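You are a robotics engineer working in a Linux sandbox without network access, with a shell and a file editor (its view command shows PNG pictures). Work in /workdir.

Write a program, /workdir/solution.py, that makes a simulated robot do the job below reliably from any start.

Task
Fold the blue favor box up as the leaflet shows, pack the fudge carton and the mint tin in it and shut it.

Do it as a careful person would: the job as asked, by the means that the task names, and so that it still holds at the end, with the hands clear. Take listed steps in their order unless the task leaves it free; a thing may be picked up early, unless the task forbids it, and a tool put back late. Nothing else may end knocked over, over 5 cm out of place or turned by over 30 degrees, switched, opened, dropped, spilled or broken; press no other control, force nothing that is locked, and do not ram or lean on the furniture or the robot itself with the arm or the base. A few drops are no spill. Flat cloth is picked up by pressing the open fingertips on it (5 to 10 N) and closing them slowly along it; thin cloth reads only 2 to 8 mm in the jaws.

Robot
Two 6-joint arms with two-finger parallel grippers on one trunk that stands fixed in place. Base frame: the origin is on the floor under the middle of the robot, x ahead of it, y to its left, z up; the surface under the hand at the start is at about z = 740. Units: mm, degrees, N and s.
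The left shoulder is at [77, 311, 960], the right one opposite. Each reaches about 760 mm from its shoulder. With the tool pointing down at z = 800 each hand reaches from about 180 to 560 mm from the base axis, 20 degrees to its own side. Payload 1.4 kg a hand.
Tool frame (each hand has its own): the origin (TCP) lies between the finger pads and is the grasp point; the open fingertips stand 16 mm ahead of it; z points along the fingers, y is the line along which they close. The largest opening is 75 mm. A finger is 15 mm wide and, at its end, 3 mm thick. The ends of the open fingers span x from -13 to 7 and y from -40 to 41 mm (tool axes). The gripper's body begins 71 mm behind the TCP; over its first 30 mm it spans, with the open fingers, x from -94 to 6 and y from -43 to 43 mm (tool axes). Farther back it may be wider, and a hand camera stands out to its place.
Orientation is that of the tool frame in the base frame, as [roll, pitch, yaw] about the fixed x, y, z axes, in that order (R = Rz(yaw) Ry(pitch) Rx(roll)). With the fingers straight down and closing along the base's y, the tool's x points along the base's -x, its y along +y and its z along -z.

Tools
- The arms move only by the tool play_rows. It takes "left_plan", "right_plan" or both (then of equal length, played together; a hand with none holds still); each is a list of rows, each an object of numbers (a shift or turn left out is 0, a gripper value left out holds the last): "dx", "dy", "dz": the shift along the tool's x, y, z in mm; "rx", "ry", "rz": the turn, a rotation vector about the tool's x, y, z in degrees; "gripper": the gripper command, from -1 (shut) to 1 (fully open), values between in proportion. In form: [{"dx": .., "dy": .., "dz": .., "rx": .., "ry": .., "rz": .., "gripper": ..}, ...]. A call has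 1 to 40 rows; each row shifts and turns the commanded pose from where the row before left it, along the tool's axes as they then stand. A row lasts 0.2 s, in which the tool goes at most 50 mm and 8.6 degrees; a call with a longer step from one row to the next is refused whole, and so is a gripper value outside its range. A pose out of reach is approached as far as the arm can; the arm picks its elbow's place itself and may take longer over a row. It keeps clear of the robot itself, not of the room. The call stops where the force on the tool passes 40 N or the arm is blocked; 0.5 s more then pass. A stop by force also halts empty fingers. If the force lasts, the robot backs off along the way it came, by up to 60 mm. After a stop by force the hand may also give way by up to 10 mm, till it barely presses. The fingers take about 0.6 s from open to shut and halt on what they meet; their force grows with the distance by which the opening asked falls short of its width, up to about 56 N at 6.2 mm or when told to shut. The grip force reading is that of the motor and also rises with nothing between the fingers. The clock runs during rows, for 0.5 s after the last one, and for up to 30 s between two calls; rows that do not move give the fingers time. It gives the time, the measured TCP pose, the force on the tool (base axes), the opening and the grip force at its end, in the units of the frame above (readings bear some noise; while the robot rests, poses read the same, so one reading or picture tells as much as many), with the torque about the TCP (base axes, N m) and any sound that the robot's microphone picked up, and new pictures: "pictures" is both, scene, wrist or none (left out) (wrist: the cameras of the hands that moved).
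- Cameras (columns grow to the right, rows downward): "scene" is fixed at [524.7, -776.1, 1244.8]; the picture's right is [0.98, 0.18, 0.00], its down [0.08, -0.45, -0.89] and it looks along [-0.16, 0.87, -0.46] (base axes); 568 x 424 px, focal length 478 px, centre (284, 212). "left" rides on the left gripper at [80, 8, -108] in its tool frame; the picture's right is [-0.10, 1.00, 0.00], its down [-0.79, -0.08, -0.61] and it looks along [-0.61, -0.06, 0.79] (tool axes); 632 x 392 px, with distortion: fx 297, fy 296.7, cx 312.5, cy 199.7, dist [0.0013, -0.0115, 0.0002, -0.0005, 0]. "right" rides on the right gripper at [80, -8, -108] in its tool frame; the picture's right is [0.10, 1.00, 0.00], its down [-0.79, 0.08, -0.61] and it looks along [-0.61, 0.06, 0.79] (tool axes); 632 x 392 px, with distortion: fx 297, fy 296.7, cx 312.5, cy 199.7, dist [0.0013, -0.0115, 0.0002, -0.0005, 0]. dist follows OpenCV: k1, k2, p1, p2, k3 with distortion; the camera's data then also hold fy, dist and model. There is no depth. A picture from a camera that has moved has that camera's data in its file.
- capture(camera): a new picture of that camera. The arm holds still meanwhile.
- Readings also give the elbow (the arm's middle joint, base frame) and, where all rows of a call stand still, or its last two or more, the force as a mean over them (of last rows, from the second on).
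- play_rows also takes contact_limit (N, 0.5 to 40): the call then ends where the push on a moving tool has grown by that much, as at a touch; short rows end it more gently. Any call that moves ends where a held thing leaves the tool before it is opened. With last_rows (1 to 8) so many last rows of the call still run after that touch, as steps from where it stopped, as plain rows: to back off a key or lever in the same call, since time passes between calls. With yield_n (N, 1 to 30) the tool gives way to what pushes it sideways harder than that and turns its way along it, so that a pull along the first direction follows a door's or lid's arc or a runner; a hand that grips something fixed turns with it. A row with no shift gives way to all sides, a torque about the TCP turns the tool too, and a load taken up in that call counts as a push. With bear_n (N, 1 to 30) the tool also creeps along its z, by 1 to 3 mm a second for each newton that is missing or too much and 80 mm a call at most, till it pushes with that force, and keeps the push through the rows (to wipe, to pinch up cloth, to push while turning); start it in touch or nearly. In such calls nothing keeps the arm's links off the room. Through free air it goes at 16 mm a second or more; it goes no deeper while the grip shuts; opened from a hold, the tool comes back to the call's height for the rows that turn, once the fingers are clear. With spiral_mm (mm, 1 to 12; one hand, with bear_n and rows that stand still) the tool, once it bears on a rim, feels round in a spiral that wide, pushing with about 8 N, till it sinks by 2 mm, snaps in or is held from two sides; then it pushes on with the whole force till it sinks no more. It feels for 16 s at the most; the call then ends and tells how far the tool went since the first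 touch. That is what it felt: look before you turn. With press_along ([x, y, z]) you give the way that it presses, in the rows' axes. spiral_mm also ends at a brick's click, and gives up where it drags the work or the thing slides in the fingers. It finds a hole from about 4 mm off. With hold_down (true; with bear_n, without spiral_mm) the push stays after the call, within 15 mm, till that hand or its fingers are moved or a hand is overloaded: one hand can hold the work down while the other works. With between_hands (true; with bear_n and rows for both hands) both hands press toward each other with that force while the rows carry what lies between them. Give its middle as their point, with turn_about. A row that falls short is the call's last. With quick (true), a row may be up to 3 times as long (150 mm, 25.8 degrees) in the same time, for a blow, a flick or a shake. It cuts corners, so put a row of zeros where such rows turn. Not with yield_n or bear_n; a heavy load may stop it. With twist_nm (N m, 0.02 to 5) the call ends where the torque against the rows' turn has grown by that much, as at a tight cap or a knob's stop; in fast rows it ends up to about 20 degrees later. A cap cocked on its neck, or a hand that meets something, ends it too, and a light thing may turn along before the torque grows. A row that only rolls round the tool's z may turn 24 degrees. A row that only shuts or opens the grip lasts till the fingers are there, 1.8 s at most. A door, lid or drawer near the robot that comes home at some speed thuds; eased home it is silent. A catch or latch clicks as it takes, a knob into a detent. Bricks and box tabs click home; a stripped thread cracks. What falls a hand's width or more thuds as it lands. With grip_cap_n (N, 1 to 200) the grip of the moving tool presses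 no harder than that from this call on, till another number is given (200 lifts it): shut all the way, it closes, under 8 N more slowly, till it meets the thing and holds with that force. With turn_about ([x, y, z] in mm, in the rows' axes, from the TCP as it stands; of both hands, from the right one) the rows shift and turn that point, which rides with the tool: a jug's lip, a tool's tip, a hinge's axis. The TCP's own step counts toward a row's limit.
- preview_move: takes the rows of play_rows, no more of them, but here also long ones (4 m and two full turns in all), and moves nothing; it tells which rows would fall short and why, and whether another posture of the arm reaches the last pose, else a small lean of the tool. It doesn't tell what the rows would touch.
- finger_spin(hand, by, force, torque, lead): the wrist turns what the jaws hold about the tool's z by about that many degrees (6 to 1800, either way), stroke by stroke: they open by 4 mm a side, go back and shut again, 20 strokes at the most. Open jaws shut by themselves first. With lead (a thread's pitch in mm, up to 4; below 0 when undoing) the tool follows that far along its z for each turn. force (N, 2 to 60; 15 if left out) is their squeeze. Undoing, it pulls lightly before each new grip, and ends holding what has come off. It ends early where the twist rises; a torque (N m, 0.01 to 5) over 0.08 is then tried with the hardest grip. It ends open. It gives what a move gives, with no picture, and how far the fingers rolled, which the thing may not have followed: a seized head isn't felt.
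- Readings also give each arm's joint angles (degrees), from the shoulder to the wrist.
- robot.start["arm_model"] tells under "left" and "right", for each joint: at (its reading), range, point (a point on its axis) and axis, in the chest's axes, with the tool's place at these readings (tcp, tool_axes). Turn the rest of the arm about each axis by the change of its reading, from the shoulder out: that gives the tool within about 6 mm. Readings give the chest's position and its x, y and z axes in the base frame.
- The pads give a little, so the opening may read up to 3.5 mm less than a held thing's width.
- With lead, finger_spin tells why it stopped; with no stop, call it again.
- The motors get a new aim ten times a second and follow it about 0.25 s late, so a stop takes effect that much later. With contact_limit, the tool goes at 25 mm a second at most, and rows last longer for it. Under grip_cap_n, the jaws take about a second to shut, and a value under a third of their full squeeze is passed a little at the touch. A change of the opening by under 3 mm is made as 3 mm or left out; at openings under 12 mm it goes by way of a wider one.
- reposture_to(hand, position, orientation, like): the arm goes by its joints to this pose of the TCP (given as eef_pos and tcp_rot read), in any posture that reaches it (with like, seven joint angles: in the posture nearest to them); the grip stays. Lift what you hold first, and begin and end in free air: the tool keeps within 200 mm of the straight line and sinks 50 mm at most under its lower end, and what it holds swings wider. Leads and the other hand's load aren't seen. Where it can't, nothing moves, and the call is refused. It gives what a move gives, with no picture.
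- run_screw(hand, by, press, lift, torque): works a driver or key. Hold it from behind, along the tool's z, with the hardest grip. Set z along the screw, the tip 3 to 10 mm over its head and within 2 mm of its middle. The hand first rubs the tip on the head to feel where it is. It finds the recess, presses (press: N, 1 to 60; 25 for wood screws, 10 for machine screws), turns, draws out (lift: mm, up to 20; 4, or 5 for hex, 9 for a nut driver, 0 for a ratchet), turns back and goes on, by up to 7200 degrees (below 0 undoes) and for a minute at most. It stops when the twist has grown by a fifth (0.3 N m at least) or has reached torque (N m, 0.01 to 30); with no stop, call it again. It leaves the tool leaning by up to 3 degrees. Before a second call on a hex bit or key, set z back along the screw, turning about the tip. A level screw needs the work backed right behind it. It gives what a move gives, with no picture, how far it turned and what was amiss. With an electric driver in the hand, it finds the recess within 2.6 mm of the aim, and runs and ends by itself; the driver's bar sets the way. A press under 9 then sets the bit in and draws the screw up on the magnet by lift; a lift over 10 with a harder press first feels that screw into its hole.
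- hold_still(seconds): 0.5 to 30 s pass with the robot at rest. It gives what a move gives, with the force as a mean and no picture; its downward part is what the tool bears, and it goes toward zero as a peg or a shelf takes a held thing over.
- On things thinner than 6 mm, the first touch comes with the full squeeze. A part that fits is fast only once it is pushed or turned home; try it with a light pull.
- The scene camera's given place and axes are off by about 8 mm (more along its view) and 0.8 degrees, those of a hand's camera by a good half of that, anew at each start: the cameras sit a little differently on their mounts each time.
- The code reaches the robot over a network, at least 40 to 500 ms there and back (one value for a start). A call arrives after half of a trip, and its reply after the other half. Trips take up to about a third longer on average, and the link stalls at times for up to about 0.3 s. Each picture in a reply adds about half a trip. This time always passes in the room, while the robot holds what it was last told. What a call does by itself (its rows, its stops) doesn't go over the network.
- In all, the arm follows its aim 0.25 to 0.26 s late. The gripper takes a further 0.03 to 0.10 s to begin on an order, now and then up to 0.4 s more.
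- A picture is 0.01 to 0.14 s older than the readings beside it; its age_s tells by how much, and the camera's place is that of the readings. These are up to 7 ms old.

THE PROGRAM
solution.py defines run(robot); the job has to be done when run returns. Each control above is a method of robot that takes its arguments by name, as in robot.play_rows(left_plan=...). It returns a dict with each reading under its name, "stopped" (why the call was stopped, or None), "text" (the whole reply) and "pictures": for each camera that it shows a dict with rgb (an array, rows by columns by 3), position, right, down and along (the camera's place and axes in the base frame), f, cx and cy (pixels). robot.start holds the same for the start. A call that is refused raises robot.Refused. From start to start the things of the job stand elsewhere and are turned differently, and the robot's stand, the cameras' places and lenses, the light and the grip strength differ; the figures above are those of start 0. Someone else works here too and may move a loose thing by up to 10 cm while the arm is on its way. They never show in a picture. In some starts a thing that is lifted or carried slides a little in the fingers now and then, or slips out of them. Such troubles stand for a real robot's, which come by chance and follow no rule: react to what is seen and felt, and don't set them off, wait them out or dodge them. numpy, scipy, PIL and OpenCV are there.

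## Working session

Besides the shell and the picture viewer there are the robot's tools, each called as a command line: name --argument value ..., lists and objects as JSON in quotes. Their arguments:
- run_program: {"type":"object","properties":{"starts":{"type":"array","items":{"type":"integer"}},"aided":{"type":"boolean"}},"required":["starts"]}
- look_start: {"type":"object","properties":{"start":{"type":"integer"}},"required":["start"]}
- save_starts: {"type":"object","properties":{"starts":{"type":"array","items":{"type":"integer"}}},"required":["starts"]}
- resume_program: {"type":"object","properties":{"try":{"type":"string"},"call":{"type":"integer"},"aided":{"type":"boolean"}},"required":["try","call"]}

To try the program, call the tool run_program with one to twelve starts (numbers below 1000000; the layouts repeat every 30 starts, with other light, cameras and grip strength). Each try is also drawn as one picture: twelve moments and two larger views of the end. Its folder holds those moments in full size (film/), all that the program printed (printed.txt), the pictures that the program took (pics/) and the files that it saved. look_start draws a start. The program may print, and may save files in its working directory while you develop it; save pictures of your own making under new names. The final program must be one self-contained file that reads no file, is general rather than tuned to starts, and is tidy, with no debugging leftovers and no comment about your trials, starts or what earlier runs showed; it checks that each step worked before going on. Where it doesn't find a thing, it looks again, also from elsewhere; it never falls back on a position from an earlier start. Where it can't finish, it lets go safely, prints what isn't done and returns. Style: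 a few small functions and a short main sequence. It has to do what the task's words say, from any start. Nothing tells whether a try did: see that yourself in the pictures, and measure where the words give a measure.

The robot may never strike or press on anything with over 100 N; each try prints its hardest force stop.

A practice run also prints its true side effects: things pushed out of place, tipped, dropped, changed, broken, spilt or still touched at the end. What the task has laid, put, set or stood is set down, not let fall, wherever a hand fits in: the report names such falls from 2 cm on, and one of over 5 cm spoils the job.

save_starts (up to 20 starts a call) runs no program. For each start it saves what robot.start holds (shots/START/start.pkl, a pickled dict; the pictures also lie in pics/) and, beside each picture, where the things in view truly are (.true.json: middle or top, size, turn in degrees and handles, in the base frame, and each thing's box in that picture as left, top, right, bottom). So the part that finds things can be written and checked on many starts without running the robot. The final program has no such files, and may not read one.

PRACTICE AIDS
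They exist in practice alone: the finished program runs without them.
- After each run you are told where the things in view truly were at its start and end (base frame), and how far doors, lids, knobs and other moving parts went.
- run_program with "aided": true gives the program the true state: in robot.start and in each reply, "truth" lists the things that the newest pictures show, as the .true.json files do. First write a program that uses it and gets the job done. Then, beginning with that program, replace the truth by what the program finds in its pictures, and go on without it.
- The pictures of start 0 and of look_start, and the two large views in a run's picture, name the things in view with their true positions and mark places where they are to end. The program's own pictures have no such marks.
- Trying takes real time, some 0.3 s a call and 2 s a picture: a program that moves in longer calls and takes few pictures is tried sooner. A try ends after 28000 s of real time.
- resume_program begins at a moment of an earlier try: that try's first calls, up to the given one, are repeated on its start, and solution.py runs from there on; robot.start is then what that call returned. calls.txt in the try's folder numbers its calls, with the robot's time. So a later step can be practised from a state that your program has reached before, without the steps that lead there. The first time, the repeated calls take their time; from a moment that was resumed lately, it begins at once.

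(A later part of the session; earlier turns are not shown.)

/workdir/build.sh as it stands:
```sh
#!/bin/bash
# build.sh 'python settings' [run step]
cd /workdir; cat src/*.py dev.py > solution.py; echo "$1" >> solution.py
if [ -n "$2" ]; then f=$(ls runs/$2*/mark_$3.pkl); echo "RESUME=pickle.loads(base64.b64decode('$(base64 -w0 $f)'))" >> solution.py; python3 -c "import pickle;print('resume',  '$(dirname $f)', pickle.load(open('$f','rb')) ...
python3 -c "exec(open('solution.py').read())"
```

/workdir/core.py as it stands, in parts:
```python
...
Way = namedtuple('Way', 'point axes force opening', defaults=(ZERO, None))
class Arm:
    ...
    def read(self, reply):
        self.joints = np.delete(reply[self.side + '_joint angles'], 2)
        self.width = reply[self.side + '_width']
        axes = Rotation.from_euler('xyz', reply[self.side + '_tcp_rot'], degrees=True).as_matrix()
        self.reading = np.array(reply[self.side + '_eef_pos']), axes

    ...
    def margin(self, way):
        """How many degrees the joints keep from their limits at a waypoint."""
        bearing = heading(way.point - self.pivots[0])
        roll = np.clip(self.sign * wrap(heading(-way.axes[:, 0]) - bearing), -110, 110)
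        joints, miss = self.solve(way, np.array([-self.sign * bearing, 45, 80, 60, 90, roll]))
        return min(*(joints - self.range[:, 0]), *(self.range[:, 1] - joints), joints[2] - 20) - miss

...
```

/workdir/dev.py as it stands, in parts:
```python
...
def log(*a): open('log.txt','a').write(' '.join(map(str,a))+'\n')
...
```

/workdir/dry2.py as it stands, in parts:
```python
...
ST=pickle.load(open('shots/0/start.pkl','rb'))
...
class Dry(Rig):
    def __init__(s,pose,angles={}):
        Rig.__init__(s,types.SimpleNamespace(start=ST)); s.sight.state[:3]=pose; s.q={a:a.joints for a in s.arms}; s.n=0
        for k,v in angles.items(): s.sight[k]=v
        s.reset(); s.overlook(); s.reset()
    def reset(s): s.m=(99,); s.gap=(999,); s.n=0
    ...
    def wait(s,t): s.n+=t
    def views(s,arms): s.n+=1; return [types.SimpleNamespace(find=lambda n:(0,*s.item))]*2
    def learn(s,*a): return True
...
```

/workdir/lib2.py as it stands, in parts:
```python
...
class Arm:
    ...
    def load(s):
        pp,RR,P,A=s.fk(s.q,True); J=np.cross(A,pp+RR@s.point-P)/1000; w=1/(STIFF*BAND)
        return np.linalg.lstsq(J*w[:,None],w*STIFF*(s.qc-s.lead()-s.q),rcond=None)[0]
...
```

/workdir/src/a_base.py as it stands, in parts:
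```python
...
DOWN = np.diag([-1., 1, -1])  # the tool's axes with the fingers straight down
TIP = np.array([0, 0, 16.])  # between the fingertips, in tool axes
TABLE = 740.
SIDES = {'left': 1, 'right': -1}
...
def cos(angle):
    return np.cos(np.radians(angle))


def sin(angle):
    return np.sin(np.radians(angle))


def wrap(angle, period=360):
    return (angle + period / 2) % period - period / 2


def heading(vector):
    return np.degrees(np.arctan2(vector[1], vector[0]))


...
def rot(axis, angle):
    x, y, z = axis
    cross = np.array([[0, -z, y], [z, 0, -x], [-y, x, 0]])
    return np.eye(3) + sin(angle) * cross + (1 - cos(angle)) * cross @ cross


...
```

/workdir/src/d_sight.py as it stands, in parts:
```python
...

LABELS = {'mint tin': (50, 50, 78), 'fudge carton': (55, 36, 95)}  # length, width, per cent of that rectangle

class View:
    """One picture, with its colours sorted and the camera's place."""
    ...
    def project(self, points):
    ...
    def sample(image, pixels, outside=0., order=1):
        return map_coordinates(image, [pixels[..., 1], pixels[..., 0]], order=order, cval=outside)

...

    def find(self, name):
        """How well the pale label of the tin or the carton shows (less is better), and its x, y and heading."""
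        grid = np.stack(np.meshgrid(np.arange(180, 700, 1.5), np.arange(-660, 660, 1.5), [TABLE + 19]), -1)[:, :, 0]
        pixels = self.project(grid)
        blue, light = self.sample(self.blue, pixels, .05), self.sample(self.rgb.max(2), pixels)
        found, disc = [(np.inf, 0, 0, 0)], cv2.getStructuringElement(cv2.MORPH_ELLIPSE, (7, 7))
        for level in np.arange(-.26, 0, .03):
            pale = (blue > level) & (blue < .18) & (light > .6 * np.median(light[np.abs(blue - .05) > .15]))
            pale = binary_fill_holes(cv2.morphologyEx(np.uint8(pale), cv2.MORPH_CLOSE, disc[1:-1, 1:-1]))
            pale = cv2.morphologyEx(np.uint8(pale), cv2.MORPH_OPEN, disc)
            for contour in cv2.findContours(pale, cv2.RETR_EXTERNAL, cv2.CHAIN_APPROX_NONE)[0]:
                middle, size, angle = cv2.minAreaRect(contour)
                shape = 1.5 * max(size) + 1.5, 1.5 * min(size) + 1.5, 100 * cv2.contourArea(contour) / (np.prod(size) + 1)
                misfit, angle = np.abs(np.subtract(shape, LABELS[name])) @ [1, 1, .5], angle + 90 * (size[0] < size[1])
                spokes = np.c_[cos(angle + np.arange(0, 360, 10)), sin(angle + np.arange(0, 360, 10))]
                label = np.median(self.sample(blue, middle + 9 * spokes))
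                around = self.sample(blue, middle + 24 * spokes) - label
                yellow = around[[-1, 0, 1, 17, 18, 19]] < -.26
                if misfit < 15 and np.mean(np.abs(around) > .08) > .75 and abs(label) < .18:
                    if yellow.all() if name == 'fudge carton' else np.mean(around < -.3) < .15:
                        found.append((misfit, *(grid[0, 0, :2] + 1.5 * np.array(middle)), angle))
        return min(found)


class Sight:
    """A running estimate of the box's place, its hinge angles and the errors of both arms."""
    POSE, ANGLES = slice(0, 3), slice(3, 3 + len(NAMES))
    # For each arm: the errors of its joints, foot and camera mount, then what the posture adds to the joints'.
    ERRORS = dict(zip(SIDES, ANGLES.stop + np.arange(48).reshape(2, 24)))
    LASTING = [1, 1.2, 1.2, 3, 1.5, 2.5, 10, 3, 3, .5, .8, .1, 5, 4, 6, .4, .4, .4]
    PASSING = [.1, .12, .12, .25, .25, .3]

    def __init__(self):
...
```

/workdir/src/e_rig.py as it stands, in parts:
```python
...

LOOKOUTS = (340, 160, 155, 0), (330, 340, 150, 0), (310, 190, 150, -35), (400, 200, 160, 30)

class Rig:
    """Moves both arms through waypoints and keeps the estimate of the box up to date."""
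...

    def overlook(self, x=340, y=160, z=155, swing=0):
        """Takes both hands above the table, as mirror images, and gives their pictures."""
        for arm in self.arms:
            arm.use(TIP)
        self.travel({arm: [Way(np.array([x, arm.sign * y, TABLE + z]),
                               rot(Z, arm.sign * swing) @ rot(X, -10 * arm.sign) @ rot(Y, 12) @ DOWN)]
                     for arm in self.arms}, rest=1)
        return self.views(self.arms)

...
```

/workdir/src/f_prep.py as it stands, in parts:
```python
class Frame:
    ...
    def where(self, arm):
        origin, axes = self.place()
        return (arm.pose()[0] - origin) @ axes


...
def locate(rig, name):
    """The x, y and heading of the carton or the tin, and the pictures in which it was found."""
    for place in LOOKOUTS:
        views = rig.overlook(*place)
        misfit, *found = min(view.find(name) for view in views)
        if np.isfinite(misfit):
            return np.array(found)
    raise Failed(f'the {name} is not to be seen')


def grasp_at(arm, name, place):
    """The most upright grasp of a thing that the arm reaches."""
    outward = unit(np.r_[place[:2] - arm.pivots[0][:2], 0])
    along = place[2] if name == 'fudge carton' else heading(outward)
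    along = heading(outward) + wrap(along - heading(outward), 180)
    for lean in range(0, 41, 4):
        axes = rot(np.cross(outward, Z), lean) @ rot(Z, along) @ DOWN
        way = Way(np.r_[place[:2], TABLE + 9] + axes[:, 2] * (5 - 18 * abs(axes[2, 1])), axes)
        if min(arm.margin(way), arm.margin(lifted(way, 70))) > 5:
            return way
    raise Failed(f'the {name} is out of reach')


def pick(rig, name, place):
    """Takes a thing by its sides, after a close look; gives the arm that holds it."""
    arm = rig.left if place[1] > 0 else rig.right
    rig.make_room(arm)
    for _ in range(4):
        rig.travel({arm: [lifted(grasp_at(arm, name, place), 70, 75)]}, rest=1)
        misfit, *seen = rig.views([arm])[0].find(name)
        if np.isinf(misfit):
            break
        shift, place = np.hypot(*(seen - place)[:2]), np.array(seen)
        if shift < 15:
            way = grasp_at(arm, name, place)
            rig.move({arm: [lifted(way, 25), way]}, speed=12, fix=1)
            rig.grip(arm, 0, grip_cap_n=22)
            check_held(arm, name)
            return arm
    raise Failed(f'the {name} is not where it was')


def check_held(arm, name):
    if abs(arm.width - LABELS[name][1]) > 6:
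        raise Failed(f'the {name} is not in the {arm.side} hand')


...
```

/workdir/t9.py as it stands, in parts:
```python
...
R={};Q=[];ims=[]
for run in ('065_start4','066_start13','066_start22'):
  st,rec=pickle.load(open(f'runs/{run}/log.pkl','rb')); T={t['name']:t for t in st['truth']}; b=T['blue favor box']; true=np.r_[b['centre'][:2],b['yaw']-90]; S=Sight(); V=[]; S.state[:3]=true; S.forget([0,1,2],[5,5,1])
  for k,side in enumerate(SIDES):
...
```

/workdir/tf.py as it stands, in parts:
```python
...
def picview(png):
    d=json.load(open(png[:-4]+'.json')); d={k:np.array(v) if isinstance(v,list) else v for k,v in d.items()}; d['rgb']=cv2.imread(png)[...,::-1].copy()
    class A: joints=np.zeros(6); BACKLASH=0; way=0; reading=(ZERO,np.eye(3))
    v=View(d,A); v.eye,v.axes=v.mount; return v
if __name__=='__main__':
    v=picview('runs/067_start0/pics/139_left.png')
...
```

View /workdir/v/a.png

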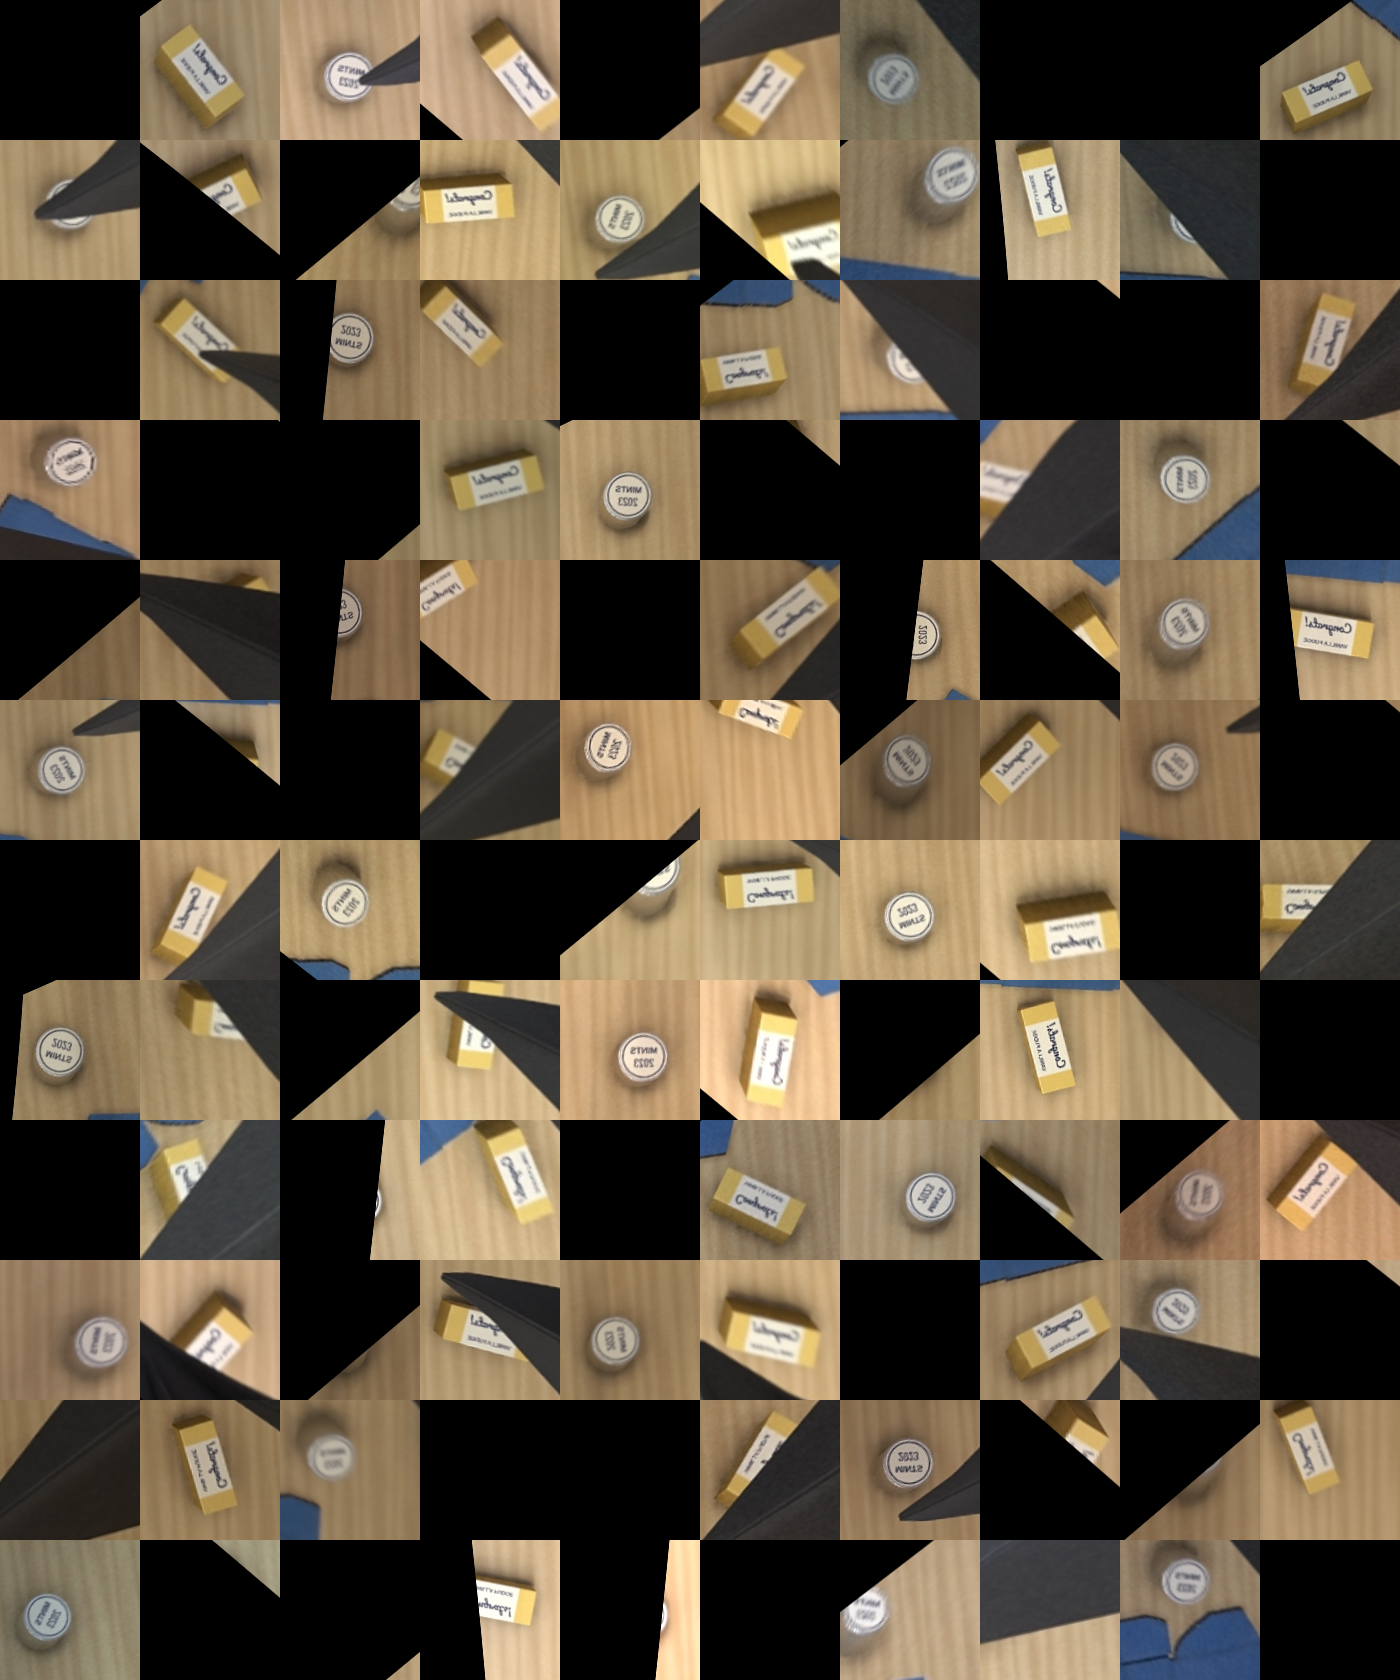

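```bash
cd /workdir; python3 - <<'E'
p='src/d_sight.py'; s=open(p).read()
a=s.index("    def find(self"); b=s.index("class Sight")
s=s[:a]+'''    def find(self, name):
        """How well the tin's or the carton's printed label matches somewhere, and its x, y and heading there."""
        grid = np.stack(np.meshgrid(np.arange(150, 720, 1.5), np.arange(-680, 680, 1.5), [TABLE + 19]), -1)[:, :, 0]
        white = np.float32(self.sample(self.rgb.min(2), self.project(grid), 20))
        paper = cv2.morphologyEx(white, cv2.MORPH_CLOSE, cv2.getStructuringElement(cv2.MORPH_ELLIPSE, (7, 7)))
        printed = cv2.blur(paper - white, (17, 17)) > .05 * paper
        printed &= cv2.blur(np.float32(np.abs(self.sample(self.blue, self.project(grid))) < .22), (21, 21)) > .9
        x, y = np.meshgrid(*[np.arange(-24, 25) * 1.5] * 2)
        found = []
        for angle in range(0, 180, 4) if name == 'fudge carton' else [0]:
            u, v = np.abs(x * cos(angle) + y * sin(angle)), np.abs(y * cos(angle) - x * sin(angle))
            label = np.where(v < 18, u < 27.5, .25) if name == 'fudge carton' else np.hypot(x, y) < 24.5
            label = cv2.GaussianBlur(np.float32(label), (0, 0), .8)
            scores = np.pad(cv2.matchTemplate(paper, label, cv2.TM_CCOEFF_NORMED), 24) * printed
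            found.append((scores.max(), *grid.reshape(-1, 3)[scores.argmax(), :2], angle))
        return max(found)


'''+s[b:]
s=s.replace("LABELS = {'mint tin': (50, 50, 78), 'fudge carton': (55, 36, 95)}  # length, width, per cent of that rectangle","WIDTHS = {'mint tin': 50, 'fudge carton': 36}")
open(p,'w').write(s)
for p in ('src/f_prep.py','src/i_main.py'):
    s=open(p).read(); s=s.replace('LABELS[name][1]','WIDTHS[name]').replace('LABELS','WIDTHS'); open(p,'w').write(s)
E
cat > tf2.py <<'E'
exec(open('tf.py').read().split("if __name__")[0])
D=[]
for i in range(30):
    T={}
    for c in ('left','right','scene'): T.update({t['name']:t for t in json.load(open(f'shots/{i}/pics/000_{c}.true.json'))['things']})
    D+=[(f'shots/{i}/pics/000_{s}.png',T) for s in SIDES]
for run in ('065_start4','066_start13','066_start22'):
    T={t['name']:t for t in pickle.load(open(f'runs/{run}/log.pkl','rb'))[0]['truth']}
    D+=[(f,T) for f in sorted(glob.glob(f'runs/{run}/pics/*t.png'))]
R={n:[[],[]] for n in WIDTHS}; t0=time.time()
for f,T in D:
    v=picview(f)
    for n in WIDTHS:
        s,x,y,a=v.find(n)
        if n not in T: continue
        d=np.hypot(x-T[n]['centre'][0],y-T[n]['centre'][1]); R[n][int(d>75)].append((round(float(s),2),round(wrap(a-T[n]['yaw'],180)),f,x,y))
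print((time.time()-t0)/len(D))
for n in R:
    print(n,'true',[r[0] for r in sorted(R[n][0])]); print(' false',[r for r in sorted(R[n][1])[::-1][:5]])
print([r[1] for r in sorted(R['fudge carton'][0])])
E
python3 tf2.py
```

```text
0.30419389554011966
mint tin true [0.4, 0.45, 0.48, 0.53, 0.6, 0.61, 0.68, 0.69, 0.72, 0.8, 0.8, 0.81, 0.81, 0.82, 0.82, 0.82, 0.83, 0.83, 0.84, 0.84, 0.84, 0.86, 0.86, 0.86, 0.86, 0.86, 0.87, 0.87, 0.87, 0.88, 0.89, 0.89, 0.89, 0.9, 0.9, 0.9, 0.9, 0.9, 0.9, 0.91, 0.91, 0.91, 0.91, 0.91, 0.92, 0.92, 0.92, 0.92, 0.92, 0.92, 0.92, 0.93, 0.93, 0.94, 0.94, 0.94, 0.94, 0.94, 0.95, 0.96, 0.96, 0.96]
 false [(0.81, 59, 'shots/27/pics/000_left.png', np.float64(361.5), np.float64(218.5)), (0.81, 54, 'shots/1/pics/000_left.png', np.float64(493.5), np.float64(368.5)), (0.8, -38, 'shots/19/pics/000_left.png', np.float64(403.5), np.float64(362.5)), (0.79, 67, 'runs/066_start13/pics/029_left.png', np.float64(462.0), np.float64(265.0)), (0.79, 67, 'runs/066_start13/pics/014_left.png', np.float64(454.5), np.float64(260.5))]
fudge carton true [0.36, 0.52, 0.58, 0.59, 0.61, 0.66, 0.68, 0.68, 0.69, 0.7, 0.7, 0.71, 0.71, 0.71, 0.72, 0.72, 0.72, 0.73, 0.73, 0.73, 0.74, 0.74, 0.78, 0.78, 0.79, 0.82, 0.82, 0.83, 0.83, 0.84, 0.84, 0.84, 0.85, 0.85, 0.85, 0.85, 0.86, 0.86, 0.87, 0.87, 0.88, 0.89, 0.89, 0.89, 0.9, 0.9, 0.9, 0.9, 0.9, 0.91, 0.92, 0.92, 0.92, 0.93, 0.95, 0.95, 0.95, 0.96]
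 false [(0.85, -3, 'runs/066_start22/pics/004_left.png', np.float64(469.5), np.float64(-423.5)), (0.84, 63, 'runs/066_start13/pics/011_left.png', np.float64(421.5), np.float64(-303.5)), (0.84, 21, 'runs/066_start22/pics/084_right.png', np.float64(493.5), np.float64(-410.0)), (0.83, 51, 'runs/065_start4/pics/034_left.png', np.float64(538.5), np.float64(-284.0)), (0.83, 51, 'runs/065_start4/pics/031_left.png', np.float64(522.0), np.float64(-284.0))]
[7, 27, -15, 53, -1, 3, -13, 74, -9, -9, 33, -9, -5, -5, -9, -5, 7, -62, 1, 15, -9, -2, -5, 1, -3, -1, 12, -5, 3, 1, 1, 3, -5, -1, 3, 4, 1, 3, 3, 3, -2, -5, -3, 1, -3, -2, -2, -1, 1, -3, -5, 1, 3, 2, -2, 3, 3, 2]
```

```bash
cd /workdir; python3 - <<'E'
p='src/d_sight.py'; s=open(p).read()
a=s.index("    def find(self"); b=s.index("class Sight")
s=s[:a]+'''    def find(self, name):
        """Every sighting (x, y, heading) of the tin's or the carton's printed label, over a range of brightness."""
        grid = np.stack(np.meshgrid(np.arange(150., 720), np.arange(-680, 680), [TABLE + 19]), -1)[:, :, 0]
        pixels, disc = self.project(grid), cv2.getStructuringElement(cv2.MORPH_ELLIPSE, (9, 9))
        white, blue = np.float32(self.sample(self.rgb.min(2), pixels)), self.sample(self.blue, pixels)
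        paper, found = cv2.morphologyEx(white, cv2.MORPH_CLOSE, disc), []
        for level in np.geomspace(50, 245, 36):
            pale = cv2.morphologyEx(np.uint8(paper > level), cv2.MORPH_OPEN, disc)
            for contour in cv2.findContours(pale, cv2.RETR_LIST, cv2.CHAIN_APPROX_SIMPLE)[0]:
                middle, size, angle = cv2.minAreaRect(contour)
                shape = max(size) + 1, min(size) + 1, 100 * cv2.contourArea(contour) / (np.prod(size) + 1)
                if np.abs(np.subtract(shape, LABELS[name])) @ [1, 1, .5] < 12:
                    label, angle = cv2.drawContours(0 * pale, [contour], 0, 1, -1) > 0, angle + 90 * (size[0] < size[1])
                    ends = self.sample(blue, middle + np.outer([-36, 36], [cos(angle), sin(angle)])) - blue[label].mean()
                    if np.mean(white[label] < .88 * paper[label]) > .1 and abs(blue[label].mean()) < .22:
                        found += [(*(grid[0, 0, :2] + middle), angle)] * int(name == 'mint tin' or ends.max() < -.12)
        return found


'''+s[b:]
s=s.replace("WIDTHS = {'mint tin': 50, 'fudge carton': 36}","LABELS = {'mint tin': (50, 50, 78), 'fudge carton': (55, 36, 95)}  # length, width, per cent of that rectangle")
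open(p,'w').write(s)
for p in ('src/f_prep.py','src/i_main.py'):
    s=open(p).read(); s=s.replace('WIDTHS[name]','LABELS[name][1]').replace('WIDTHS','LABELS'); open(p,'w').write(s)
s=open('tf2.py').read().split("R={n")[0]+'''
R={n:[[],[]] for n in LABELS}; t0=time.time(); miss=[]
for f,T in D:
    v=picview(f)
    for n in LABELS:
        F=np.array(v.find(n)).reshape(-1,3)
        if n not in T: continue
        d=np.hypot(*(F[:,:2]-T[n]['centre'][:2]).T)<75
        if d.any(): R[n][0].append((int(d.sum()),round(np.median(wrap(F[d,2]-T[n]['yaw'],180))),round(np.ptp(F[d,:2],axis=0).max())))
        else:
            g=np.stack(np.meshgrid(np.arange(-70,70,1.),np.arange(-70,70,1.),[19]),-1)[:,:,0]+[*T[n]['centre'][:2],TABLE]
            im=cv2.remap(v.lens['rgb'][...,::-1],*v.project(g).astype(np.float32).transpose(2,0,1),1)
            if (im[45:95,45:95].max(2)>70).mean()>.9: miss.append(im)
        if (~d).any(): R[n][1].append((int((~d).sum()),f,F[~d][0]))
print((time.time()-t0)/len(D))
for n in R:
    print(n,'true',len(R[n][0]),[r[0] for r in sorted(R[n][0])],'spread',[r[2] for r in sorted(R[n][0])]); print(' false',R[n][1][:8])
print([r[1] for r in sorted(R['fudge carton'][0])])
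miss+=[miss[0]*0]*(-len(miss)%10); cv2.imwrite('v/a.png',np.vstack([np.hstack(miss[k:k+10]) for k in range(0,len(miss),10)]))
'''
open('tf2.py','w').write(s)
E
python3 tf2.py
```

```text
0.31702277101116416
mint tin true 36 [1, 1, 1, 1, 1, 2, 2, 2, 2, 2, 3, 3, 3, 3, 4, 5, 6, 6, 7, 7, 7, 7, 7, 8, 8, 8, 8, 8, 9, 9, 9, 10, 10, 10, 11, 11] spread [0, 0, 0, 0, 0, 2, 2, 0, 2, 1, 1, 1, 1, 2, 2, 1, 0, 1, 2, 0, 2, 2, 1, 2, 2, 2, 2, 2, 2, 1, 2, 2, 3, 2, 2, 1]
 false [(2, 'runs/066_start13/pics/075_right.png', array([431. , 649.5,  90. ])), (2, 'runs/066_start13/pics/083_right.png', array([435.07, 613.49, 170.22]))]
fudge carton true 49 [1, 1, 1, 1, 2, 2, 3, 3, 4, 5, 6, 6, 6, 6, 6, 7, 7, 7, 8, 8, 8, 8, 8, 8, 9, 9, 9, 9, 10, 10, 10, 10, 10, 10, 11, 11, 11, 11, 11, 11, 12, 12, 12, 12, 13, 13, 13, 13, 14] spread [0, 0, 0, 0, 0, 1, 0, 1, 0, 0, 1, 1, 0, 1, 0, 1, 0, 1, 1, 0, 1, 1, 1, 2, 1, 0, 2, 2, 1, 2, 2, 1, 1, 1, 1, 1, 0, 1, 1, 0, 1, 1, 0, 0, 1, 0, 0, 2, 0]
 false []
[-9, -7, -7, -6, -7, -3, -7, 2, -3, -1, -4, -4, -3, -2, 2, -2, 1, 1, -5, -4, -4, -3, -2, 2, -4, 1, 2, 2, -3, 0, 0, 2, 2, 8, -3, -3, 2, 2, 2, 4, 0, 1, 3, 3, -1, 1, 2, 4, 0]
```

View /workdir/v/a.png

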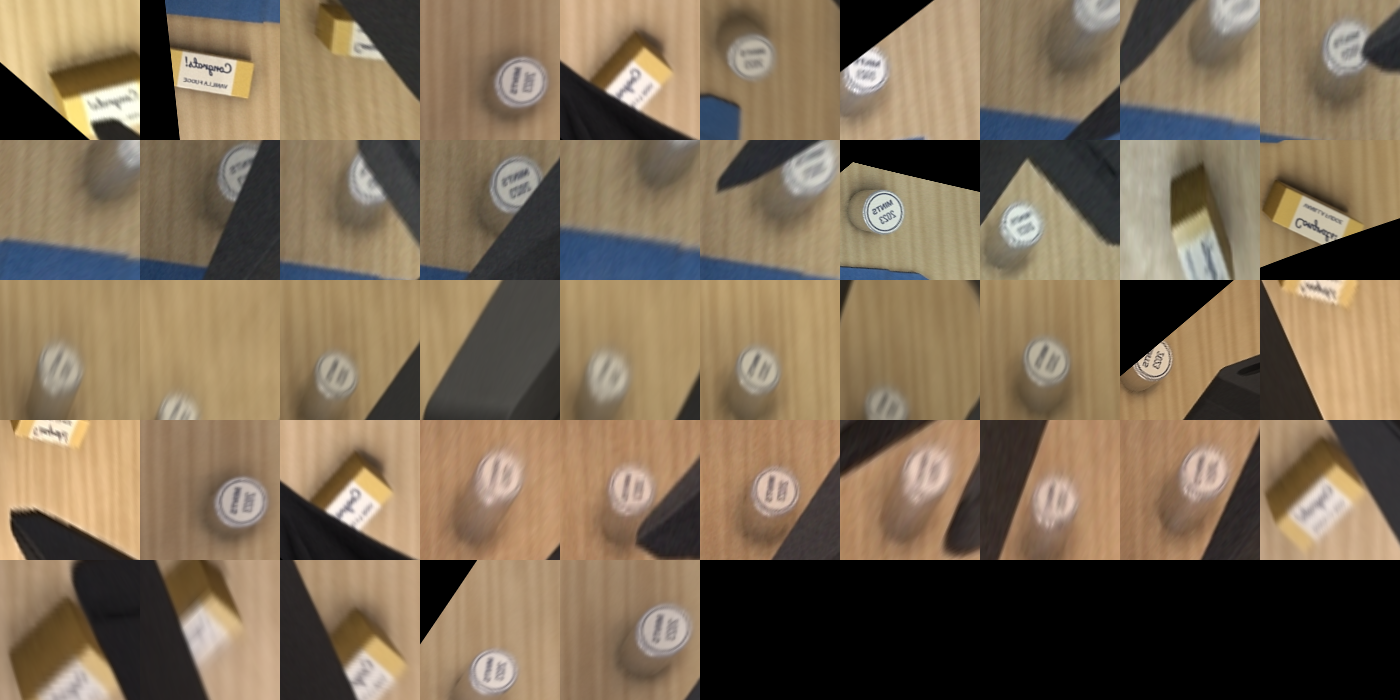

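```bash
cd /workdir; python3 - <<'E'
p='src/d_sight.py'; s=open(p).read()
s=s.replace('''"""Every sighting (x, y, heading) of the tin's or the carton's printed label, over a range of brightness."""''','''"""At how many levels of brightness a thing's printed label shows, and its x, y and heading."""''')
s=s.replace("np.arange(-680, 680)","np.arange(-640, 640)").replace("@ [1, 1, .5] < 12:","@ [1, 1, .5] < 14:")
s=s.replace("        return found\n","""        return max([(0, 0, 0, 0)] + [(sum(np.hypot(x - a, y - b) < 4 for a, b, _ in found), x, y, angle)
                                     for x, y, angle in found])
""")
open(p,'w').write(s)
p='src/f_prep.py'; s=open(p).read()
s=s.replace('''"""The x, y and heading of the carton or the tin, and the pictures in which it was found."""''','''"""The x, y and heading of the carton or the tin."""''')
s=s.replace("""        views = rig.overlook(*place)
        misfit, *found = min(view.find(name) for view in views)
        if np.isfinite(misfit):""","""        votes, *found = max(view.find(name) for view in rig.overlook(*place))
        if votes > 1:""")
s=s.replace("""        misfit, *seen = rig.views([arm])[0].find(name)
        if np.isinf(misfit):""","""        votes, *seen = rig.views([arm])[0].find(name)
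        if not votes:""")
open(p,'w').write(s)
s=open('dry2.py').read().replace("(0,*s.item)","(5,*s.item)"); open('dry2.py','w').write(s)
E
cat > cov.py <<'E'
exec(open('dry2.py').read().split("if __name__")[0])
g=Rig(types.SimpleNamespace(start=ST)); a=g.left; v=View(ST['pictures']['left'],a)
mask=cv2.dilate(np.uint8(cv2.imread('runs/067_start0/pics/136_left.png').max(2)<95)&np.uint8(np.arange(392)[:,None]>140),np.ones((9,9))).astype(np.float32)
def cover(x,y,z,sw,tx=0,ty=0):
    R=rot(Z,sw)@rot(Y,ty)@rot(X,tx)@DOWN; p=np.array([x,y,TABLE+z]); m=a.margin(Way(p,R)); tcp=p-R@TIP
    v.eye=tcp+R@v.mount[0]; v.axes=R@v.mount[1]
    G=np.stack(np.meshgrid(np.arange(600,-601,-40),np.arange(680,139,-40),[750]),-1)[:,:,0][...,[1,0,2]]
    vis=(v.sample(mask,v.project(G),1,0)==0)&(np.linalg.norm(G-v.eye,axis=2)<520)
    return [f'{(x,y,z,sw,tx,ty)} m={m:.0f}'.ljust(33)[:33]]+[''.join('#' if k else '|' if j==15 else '.' for j,k in enumerate(r))+'  ' for r in vis]
if __name__=='__main__':
  C=[cover(*c) for c in eval(sys.argv[1])]
  for k in range(0,len(C),4):
    for i,rows in enumerate(zip(*C[k:k+4])): print(f'{720-40*i if i else "":4}',*rows)
E
python3 cov.py "[(340,160,155,0,-10,12),(400,150,170,0,0,0),(400,130,170,-70,0,0),(380,150,170,-70,0,-15),(400,110,170,-45,0,-5),(430,330,160,0,0,-5),(400,400,170,60,0,0),(460,200,150,0,0,-20)]"
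```

```text
     (340, 160, 155, 0, -10, 12) m=17  (400, 150, 170, 0, 0, 0) m=16     (400, 130, 170, -70, 0, 0) m=16   (380, 150, 170, -70, 0, -15) m=33
 680 ............###|...............   .........######|...............   ..........#####|...............   ...........#####...............  
 640 .............##|...............   ....#....###.##|...............   .........######|...............   ..........######...............  
 600 ...#........###|...............   ...###...######|..##...........   .........#####.|..##...........   ..........#####|...............  
 560 ....#....######|...............   ...####...#.##.|.####..........   ..........####.|####...........   ..........#####|.##............  
 520 ....#.....#####|...#...........   ...#####..###..|#####..........   ..........###.#######..........   ..........####.#####...........  
 480 .....#....#####|...##..........   ....#####.####.######..........   ..........###########..........   ...........#########...........  
 440 .....###..####.|.####..........   ....################...........   ..........#######.###..........   ...........#####.##............  
 400 .....####.####.######..........   .....###############...........   ...........####|#####..........   ...........######.##...........  
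 360 ......################.........   .....##############............   ...........######..............   ...........######.##...........  
 320 ......################.........   ...............|##.............   ...........####|...............   ............####...............  
 280 ......###############..........   ...............|...............   ...........######..............   ............######.............  
 240 ..............######...........   ...............|...............   ............######.............   ............#######............  
 200 ...............|...............   ...............|...............   ............########...........   ............########...........  
 160 ...............|...............   ...............|...............   ............########...........   .............######............  
     (400, 110, 170, -45, 0, -5) m=20  (430, 330, 160, 0, 0, -5) m=25    (400, 400, 170, 60, 0, 0) m=19    (460, 200, 150, 0, 0, -20) m=44  
 680 ........#####..|##.............   #....#####.....|...............   #....####......|...............   ..####..##.##..###.............  
 640 ........#####..####............   ##...###.#....#|...............   ##...#####.....|...............   .######.##.##.#####............  
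 600 ........#####.######...........   ###..###.#....##...............   ##...#####.....|...............   ..##################...........  
 560 ........#####.#######..........   ####.###...######..............   .###.#####.....|...............   ...################............  
 520 .........######|#.###..........   #######.#.#######..............   ##.#######.....|...............   ...###############.............  
 480 ..........######.#.............   ################...............   #########......|...............   ....#############..............  
 440 ..........######...............   ###############|...............   ########.......|...............   ...........#####...............  
 400 ...........#####...............   ..############.|...............   .######........|...............   ...............|...............  
 360 ............##########.........   ............#..|...............   ...####........|...............   ...............|...............  
 320 .............#########.........   ...............|...............   ######.........|...............   ...............|...............  
 280 ..............########.........   ...............|...............   #####..........|...............   ...............|...............  
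 240 ..............########.........   ...............|...............   #####..........|...............   ...............|...............  
 200 ...............######..........   ...............|...............   ####...........|...............   ...............|...............  
 160 ...............|...............   ...............|...............   ###............|...............   ...............|...............  
```

```bash
cd /workdir; python3 - <<'E'
p='src/e_rig.py'; s=open(p).read()
s=s.replace("LOOKOUTS = (340, 160, 155, 0), (330, 340, 150, 0), (310, 190, 150, -35), (400, 200, 160, 30)","# The left hand's x, y, height, heading and pitch for looking over the table.\nLOOKOUTS = (400, 145, 180, -70, 0), (330, 340, 160, 0, 8), (430, 330, 160, 0, -5), (460, 190, 150, 10, -20)")
s=s.replace("def overlook(self, x=340, y=160, z=155, swing=0):","def overlook(self, x, y, z, swing, pitch):")
s=s.replace("""[Way(np.array([x, arm.sign * y, TABLE + z]),
                               rot(Z, arm.sign * swing) @ rot(X, -10 * arm.sign) @ rot(Y, 12) @ DOWN)]""","""[Way(np.array([x, arm.sign * y, TABLE + z]), rot(Z, arm.sign * swing) @ rot(Y, pitch) @ DOWN)]""")
open(p,'w').write(s)
s=open('dry2.py').read().replace("overlook()","overlook(*LOOKOUTS[0])"); open('dry2.py','w').write(s)
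E
python3 dry2.py; grep -il "drag" runs/0[0-2]*/solution.py | tr '\n' ' '
```

```text
look ((13, 'left', 4, 'overlook:105'), (62, 'overlook:105'), 16)
left side ((11, 'left', 4, 'hold:21'), (68, 'overlook:105'), 56)
wing ((13, 'left', 4, 'overlook:105'), (46, 'nip:43'), 55)
front ear ((13, 'left', 4, 'overlook:105'), (68, 'overlook:105'), 46)
back ear ((11, 'left', 4, 'fold_ear:112'), (67, 'fold_ear:114'), 46)
right side ((11, 'left', 4, 'hold:21'), (68, 'overlook:105'), 56)
wing ((13, 'left', 4, 'overlook:105'), (47, 'nip:43'), 55)
front ear ((13, 'left', 4, 'overlook:105'), (68, 'fold_ear:115'), 46)
back ear ((13, 'left', 4, 'overlook:105'), (43, 'fold_ear:114'), 45)
lift_front ((13, 'left', 4, 'overlook:105'), (68, 'hold:21'), 48)
roll_front ((13, 'left', 4, 'overlook:105'), (39, 'roll_front:161'), 51)
fold_flap ((13, 'left', 4, 'hold:21'), (25, 'nip:43'), 62)
raise_back ((13, 'left', 4, 'overlook:105'), (64, 'hold:21'), 48)
shut ((13, 'left', 4, 'overlook:105'), (38, 'tuck_flap:97'), 83)
pack ((13, 'left', 4, 'overlook:105'), (62, 'overlook:105'), 33) ((13, 'left', 4, 'overlook:105'), (62, 'overlook:105'), 36)
carry ((13, 'left', 4, 'overlook:105'), (62, 'overlook:105'), 50)
carry ((9, 'left', 6, 'carry:172'), (69, 'overlook:105'), 50)
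carry ((13, 'left', 4, 'overlook:105'), (69, 'overlook:105'), 52)
(403, -22, 16) ((13, 'left', 4, 'overlook:105'), (60, 'drag:143'), 31)
(516, -263, -52) ((13, 'left', 4, 'overlook:105'), (62, 'overlook:105'), 35)
(537, 53, -47) ((13, 'left', 4, 'overlook:105'), (62, 'overlook:105'), 33)
(315, -37, -177) ((13, 'left', 4, 'overlook:105'), (62, 'overlook:105'), 76)
(423, 166, -178) ((13, 'left', 4, 'overlook:105'), (62, 'overlook:105'), 77)
(499, 109, 108) ((13, 'left', 4, 'overlook:105'), (62, 'overlook:105'), 61)
runs/017_start0/solution.py 
```

```bash
cd /workdir; grep -n -i "drag" -B12 -A10 runs/017_start0/solution.py | tail -40; cat runs/017_start0/log.txt runs/017_start0/printed.txt 2>/dev/null | head -30; ./build.sh "VERB=2; STOP=4; KEEP=1; WATCH=('drag','nip','sweep','meet'); SHOW=('left side',)"; python3 - <<'E'
import json
for i in range(30):
    T={}
    for c in ('left','right','scene'): T.update({t['name']:t for t in json.load(open(f'/workdir/shots/{i}/pics/000_{c}.true.json'))['things']})
    b=T['blue favor box']; g=lambda n:tuple(map(int,T[n]['centre'][:2])) if n in T else None
    print(i,g('blue favor box'),int((b['yaw']+90)%360-180),g('fudge carton'),g('mint tin'),end=' | ' if i%2==0 else '\n')
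E
```

```text
119-        z0=g.last['left_eef_pos'][2]
120-        p,Rr=L.cmd; L.cmd=(p+Rr@[0,0,sum(steps)],Rr)
121-        g.play({L:[{'dz':float(d)} for d in steps]},still=3); W_(f"{steps} moved {g.last['left_eef_pos'][2]-z0:.1f} F {L.F}")
122-    for steps in ([3]*5,[5]*3,[8]*2,[8,-8,8,-8]):
123-        g.go({L:[(W(0,0,25),DOWN)]},v=40,w=8,grip={L:75})
124-        g.go({L:[(W(0,0,3),DOWN,-2*Z),(W(0,0,3),DOWN,-12*Z)]},v=8,still=3)
125-        r0=rpy(g.last['left_tcp_rot'])
126-        p,Rr=L.cmd; L.cmd=(p,Rr@rot(Z,sum(steps)))
127-        g.play({L:[{'rz':float(d)} for d in steps]},still=3); W_(f"rz {steps} moved {rotvec(r0.T@rpy(g.last['left_tcp_rot']))} F {L.F}"); g.say('')
128-    g.go({L:[(W(0,0,25),DOWN)]},v=40,w=8,grip={L:75})
129-    for n in (3,8):
130-        c,B=g.frame()
131:        g.go({L:[(W(0,0,25),DOWN),(W(0,0,3),DOWN,-n*Z)]},v=8,still=3); g.say('drag',[L])
132:        g.go({L:[(W(0,20*(n-5),3),DOWN,-n*Z)]},v=8,still=3); g.say('dragged',[L])
133-        g.go({L:[(W(0,20*(n-5),25),DOWN)]},v=8)
134-    g.dump()
[5, 5, 5, 5, 5, 5, 5] moved -2.4 F [-7.5  6.9 18.6]
[8, 8, 8, 8, 8] moved -2.4 F [-3.7  5.  18.5]
[12, 12, 12] moved -2.6 F [-5.8  7.5 18.5]
[18, 18] moved -2.4 F [-6.3  8.4 19. ]
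[35] moved -2.0 F [ 3.8 -1.5 20. ]
[15, 0, 15] moved -1.9 F [-4.7  6.4 14.9]
[10, 10, 10, -10, -10, 10, 10] moved -1.8 F [-3.8  4.9 16.5]
[15, 15, -15, 15, -15, 15] moved -1.7 F [ 2.4  1.  15.3]
[3, 3, 3, 3, 3, 3, 3, 3, -20, 20, -20, 20] moved -1.3 F [-4.5  5.1 14.2]
rz [3, 3, 3, 3, 3] moved [ 0.8 -0.4  9.8] F [-1.8  2.3 15. ]
 box404,-40,741,105,0 
rz [5, 5, 5] moved [ 0.7 -0.4 10.6] F [-1.8  3.1 16.3]
 box404,-40,741,105,0 
rz [8, 8] moved [ 0.   0.3 11.2] F [-5.5  4.2 14.9]
 box405,-41,741,104,0 
rz [8, -8, 8, -8] moved [0.1 0.  1. ] F [-2.8  1.3 16.1]
 box405,-41,741,104,0 
drag l[-5.4  2.2  3. ] F[1. 2. 9.] box405,-41,741,104,0 
IK left [414.7 -79.8 743. ] 110 [44.1 81.9 18.7 76.8 89.4 43.3]
dragged l[-6.6 -7.6  6.1] F[ 6. -6.  2.] box409,-59,741,103,0 
IK left [414.7 -79.8 765. ] 17 [44.  95.  14.  84.  89.4 43.3]
drag l[-3.9  0.6  4.2] F[ 3. -7.  7.] box408,-58,741,103,0 
dragged l[-3.9  4.4  5.7] F[  3. -10.   6.] box406,-25,741,105,0 
0 (403, -22) 16 (449, 230) (407, -253) | 1 (307, 9) 73 (498, 347) (530, -217)
2 (390, -116) -142 (298, 129) (475, -373) | 3 (499, 109) 108 (491, 451) (437, -222)
4 (451, -55) 6 (336, 266) (498, -258) | 5 (384, 19) 32 (478, 235) (273, -281)
6 (452, -58) -180 (496, 172) (470, -261) | 7 (454, -202) -61 (454, 192) (511, -424)
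8 (465, 34) 124 (426, 290) (396, -403) | 9 (537, 53) -47 (595, 251) (402, -112)
10 (405, -110) -170 (485, 168) (293, -345) | 11 (434, -120) -145 (482, 146) (303, -339)
12 (319, -27) -174 (300, 165) (465, -220) | 13 (360, 47) -178 (484, 260) (432, -319)
14 (352, -76) -163 (467, 298) (435, -275) | 15 (364, 48) -177 (456, 378) (474, -160)
16 (315, -37) -177 (431, 257) (370, -269) | 17 (360, 101) 94 (532, 336) (281, -230)
18 (447, -149) -131 (430, 136) (350, -424) | 19 (423, 166) -178 (405, 365) (509, -180)
20 (388, -5) 150 (573, 102) (283, -232) | 21 (372, -105) -74 (462, 191) (380, -440)
22 (394, -85) 44 (442, 228) (460, -410) | 23 (421, -100) 175 (422, 177) (344, -394)
24 (419, -89) 163 (453, 126) (429, -415) | 25 (318, -47) -157 (383, 246) (549, -161)
26 (516, -263) -52 (521, 154) (454, -521) | 27 (508, -181) -104 (382, 238) (406, -452)
28 (442, 2) 37 (284, 235) (287, -307) | 29 (418, 151) 171 (553, 345) (524, -52)
```

run_program --starts '[13]' --aided true

```text
start 13: the program ran to its end; ended at 267 s after 127 calls; force stops 0; side effects: none; picture: runs/068_start13/film.png
truly, at the start (base frame, mm): blue favor box middle [360.0, 47.0, 741.0], turned -88.0 degrees; fudge carton middle [484.0, 260.0, 749.0], turned 25.0 degrees; blue favor box inside top [362.0, 47.0, 743.0], turned -88.0 degrees; mint tin middle [432.0, -319.0, 749.0], turned 113.0 degrees; blue favor box right front ear middle [276.0, -67.0, 741.0], turned to -0.0 degrees (shut 90.0, open 0.0); blue favor box right side middle [363.0, -65.0, 741.0], turned to -0.0 degrees (shut 90.0, open 0.0); blue favor box wall top middle [244.0, 44.0, 741.0], turned to -0.0 degrees (shut 90.0, open 0.0); blue favor box front wall middle [273.0, 45.0, 741.0], turned to -0.0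 degrees (shut 90.0, open 0.0); blue favor box inner wall middle [216.0, 43.0, 741.0], turned to -0.0 degrees (shut 90.0, open 0.0); blue favor box right back ear middle [450.0, -62.0, 741.0], turned to 0.0 degrees (shut 90.0, open 0.0); blue favor box back wall middle [447.0, 50.0, 741.0], turned to -0.0 degrees (shut 90.0, open 0.0); blue favor box left front ear middle [269.0, 157.0, 741.0], turned to -0.0 degrees (shut 90.0, open 0.0); blue favor box left side middle [357.0, 160.0, 741.0], turned to -0.0 degrees (shut 90.0, open 0.0); blue favor box right lid wing middle [535.0, -48.0, 741.0], turned to 0.0 degrees (shut 90.0, open 0.0); blue favor box lid middle [529.0, 52.0, 741.0], turned to -0.0 degrees (shut 90.0, open 0.0); blue favor box left back ear middle [444.0, 162.0, 741.0], turned to 0.0 degrees (shut 90.0, open 0.0)
truly, at the end (base frame, mm): blue favor box middle [467.0, 11.0, 741.0], turned 86.0 degrees; fudge carton middle [322.0, 410.0, 749.0], turned 0.0 degrees; blue favor box inside top [465.0, 11.0, 743.0], turned 86.0 degrees; mint tin middle [325.0, -413.0, 749.0], turned 117.0 degrees; blue favor box left back ear middle [374.0, -75.0, 767.0], turned to -8.0 degrees (shut 90.0, open 0.0); blue favor box left side middle [460.0, -77.0, 767.0], turned to 85.2 degrees (shut 90.0, open 0.0); blue favor box right back ear middle [388.0, 129.0, 742.0], turned to 0.3 degrees (shut 90.0, open 0.0); blue favor box right side middle [475.0, 123.0, 742.0], turned to 0.1 degrees (shut 90.0, open 0.0); blue favor box right lid wing middle [302.0, 124.0, 742.0], turned to 0.2 degrees (shut 90.0, open 0.0); blue favor box left lid wing middle [288.0, -77.0, 742.0], turned to 0.6 degrees (shut 90.0, open 0.0); blue favor box back wall middle [380.0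, 17.0, 742.0], turned to 0.1 degrees (shut 90.0, open 0.0); blue favor box left front ear middle [547.0, -88.0, 767.0], turned to -8.1 degrees (shut 90.0, open 0.0); blue favor box lid middle [298.0, 23.0, 742.0], turned to -0.1 degrees (shut 90.0, open 0.0); blue favor box right front ear middle [562.0, 116.0, 742.0], turned to 0.3 degrees (shut 90.0, open 0.0); blue favor box lid flap middle [221.0, 29.0, 741.0], turned to 0.0 degrees (shut 90.0, open 0.0); blue favor box front wall middle [554.0, 5.0, 742.0], turned to 0.0 degrees (shut 90.0, open 0.0)
truly, parts that move: blue favor box right front ear turns from 90 (shut) to 0 (open) degrees: -0 at the start, -0 to 0.4 on the way, 0.3 at the end; blue favor box right side turns from 90 (shut) to 0 (open) degrees: -0 at the start, -0 to 0.2 on the way, 0.1 at the end; blue favor box wall top turns from 90 (shut) to 0 (open) degrees: -0 at the start, -0 to 0.3 on the way, 0.2 at the end; blue favor box front wall turns from 90 (shut) to 0 (open) degrees: -0 at the start, -0 to 0.2 on the way, 0 at the end; blue favor box inner wall turns from 90 (shut) to 0 (open) degrees: -0 at the start, -0 to 0.1 on the way, 0.1 at the end; blue favor box right back ear turns from 90 (shut) to 0 (open) degrees: 0 at the start, 0 to 0.3 on the way, 0.3 at the end; blue favor box back wall turns from 90 (shut) to 0 (open) degrees: -0 at the start, -0.1 to 0.1 on the way, 0.1 at the end; blue favor box left front ear turns from 90 (shut) to 0 (open) degrees: -0 at the start, -20.2 to 0.2 on the way, -8.1 at the end
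```

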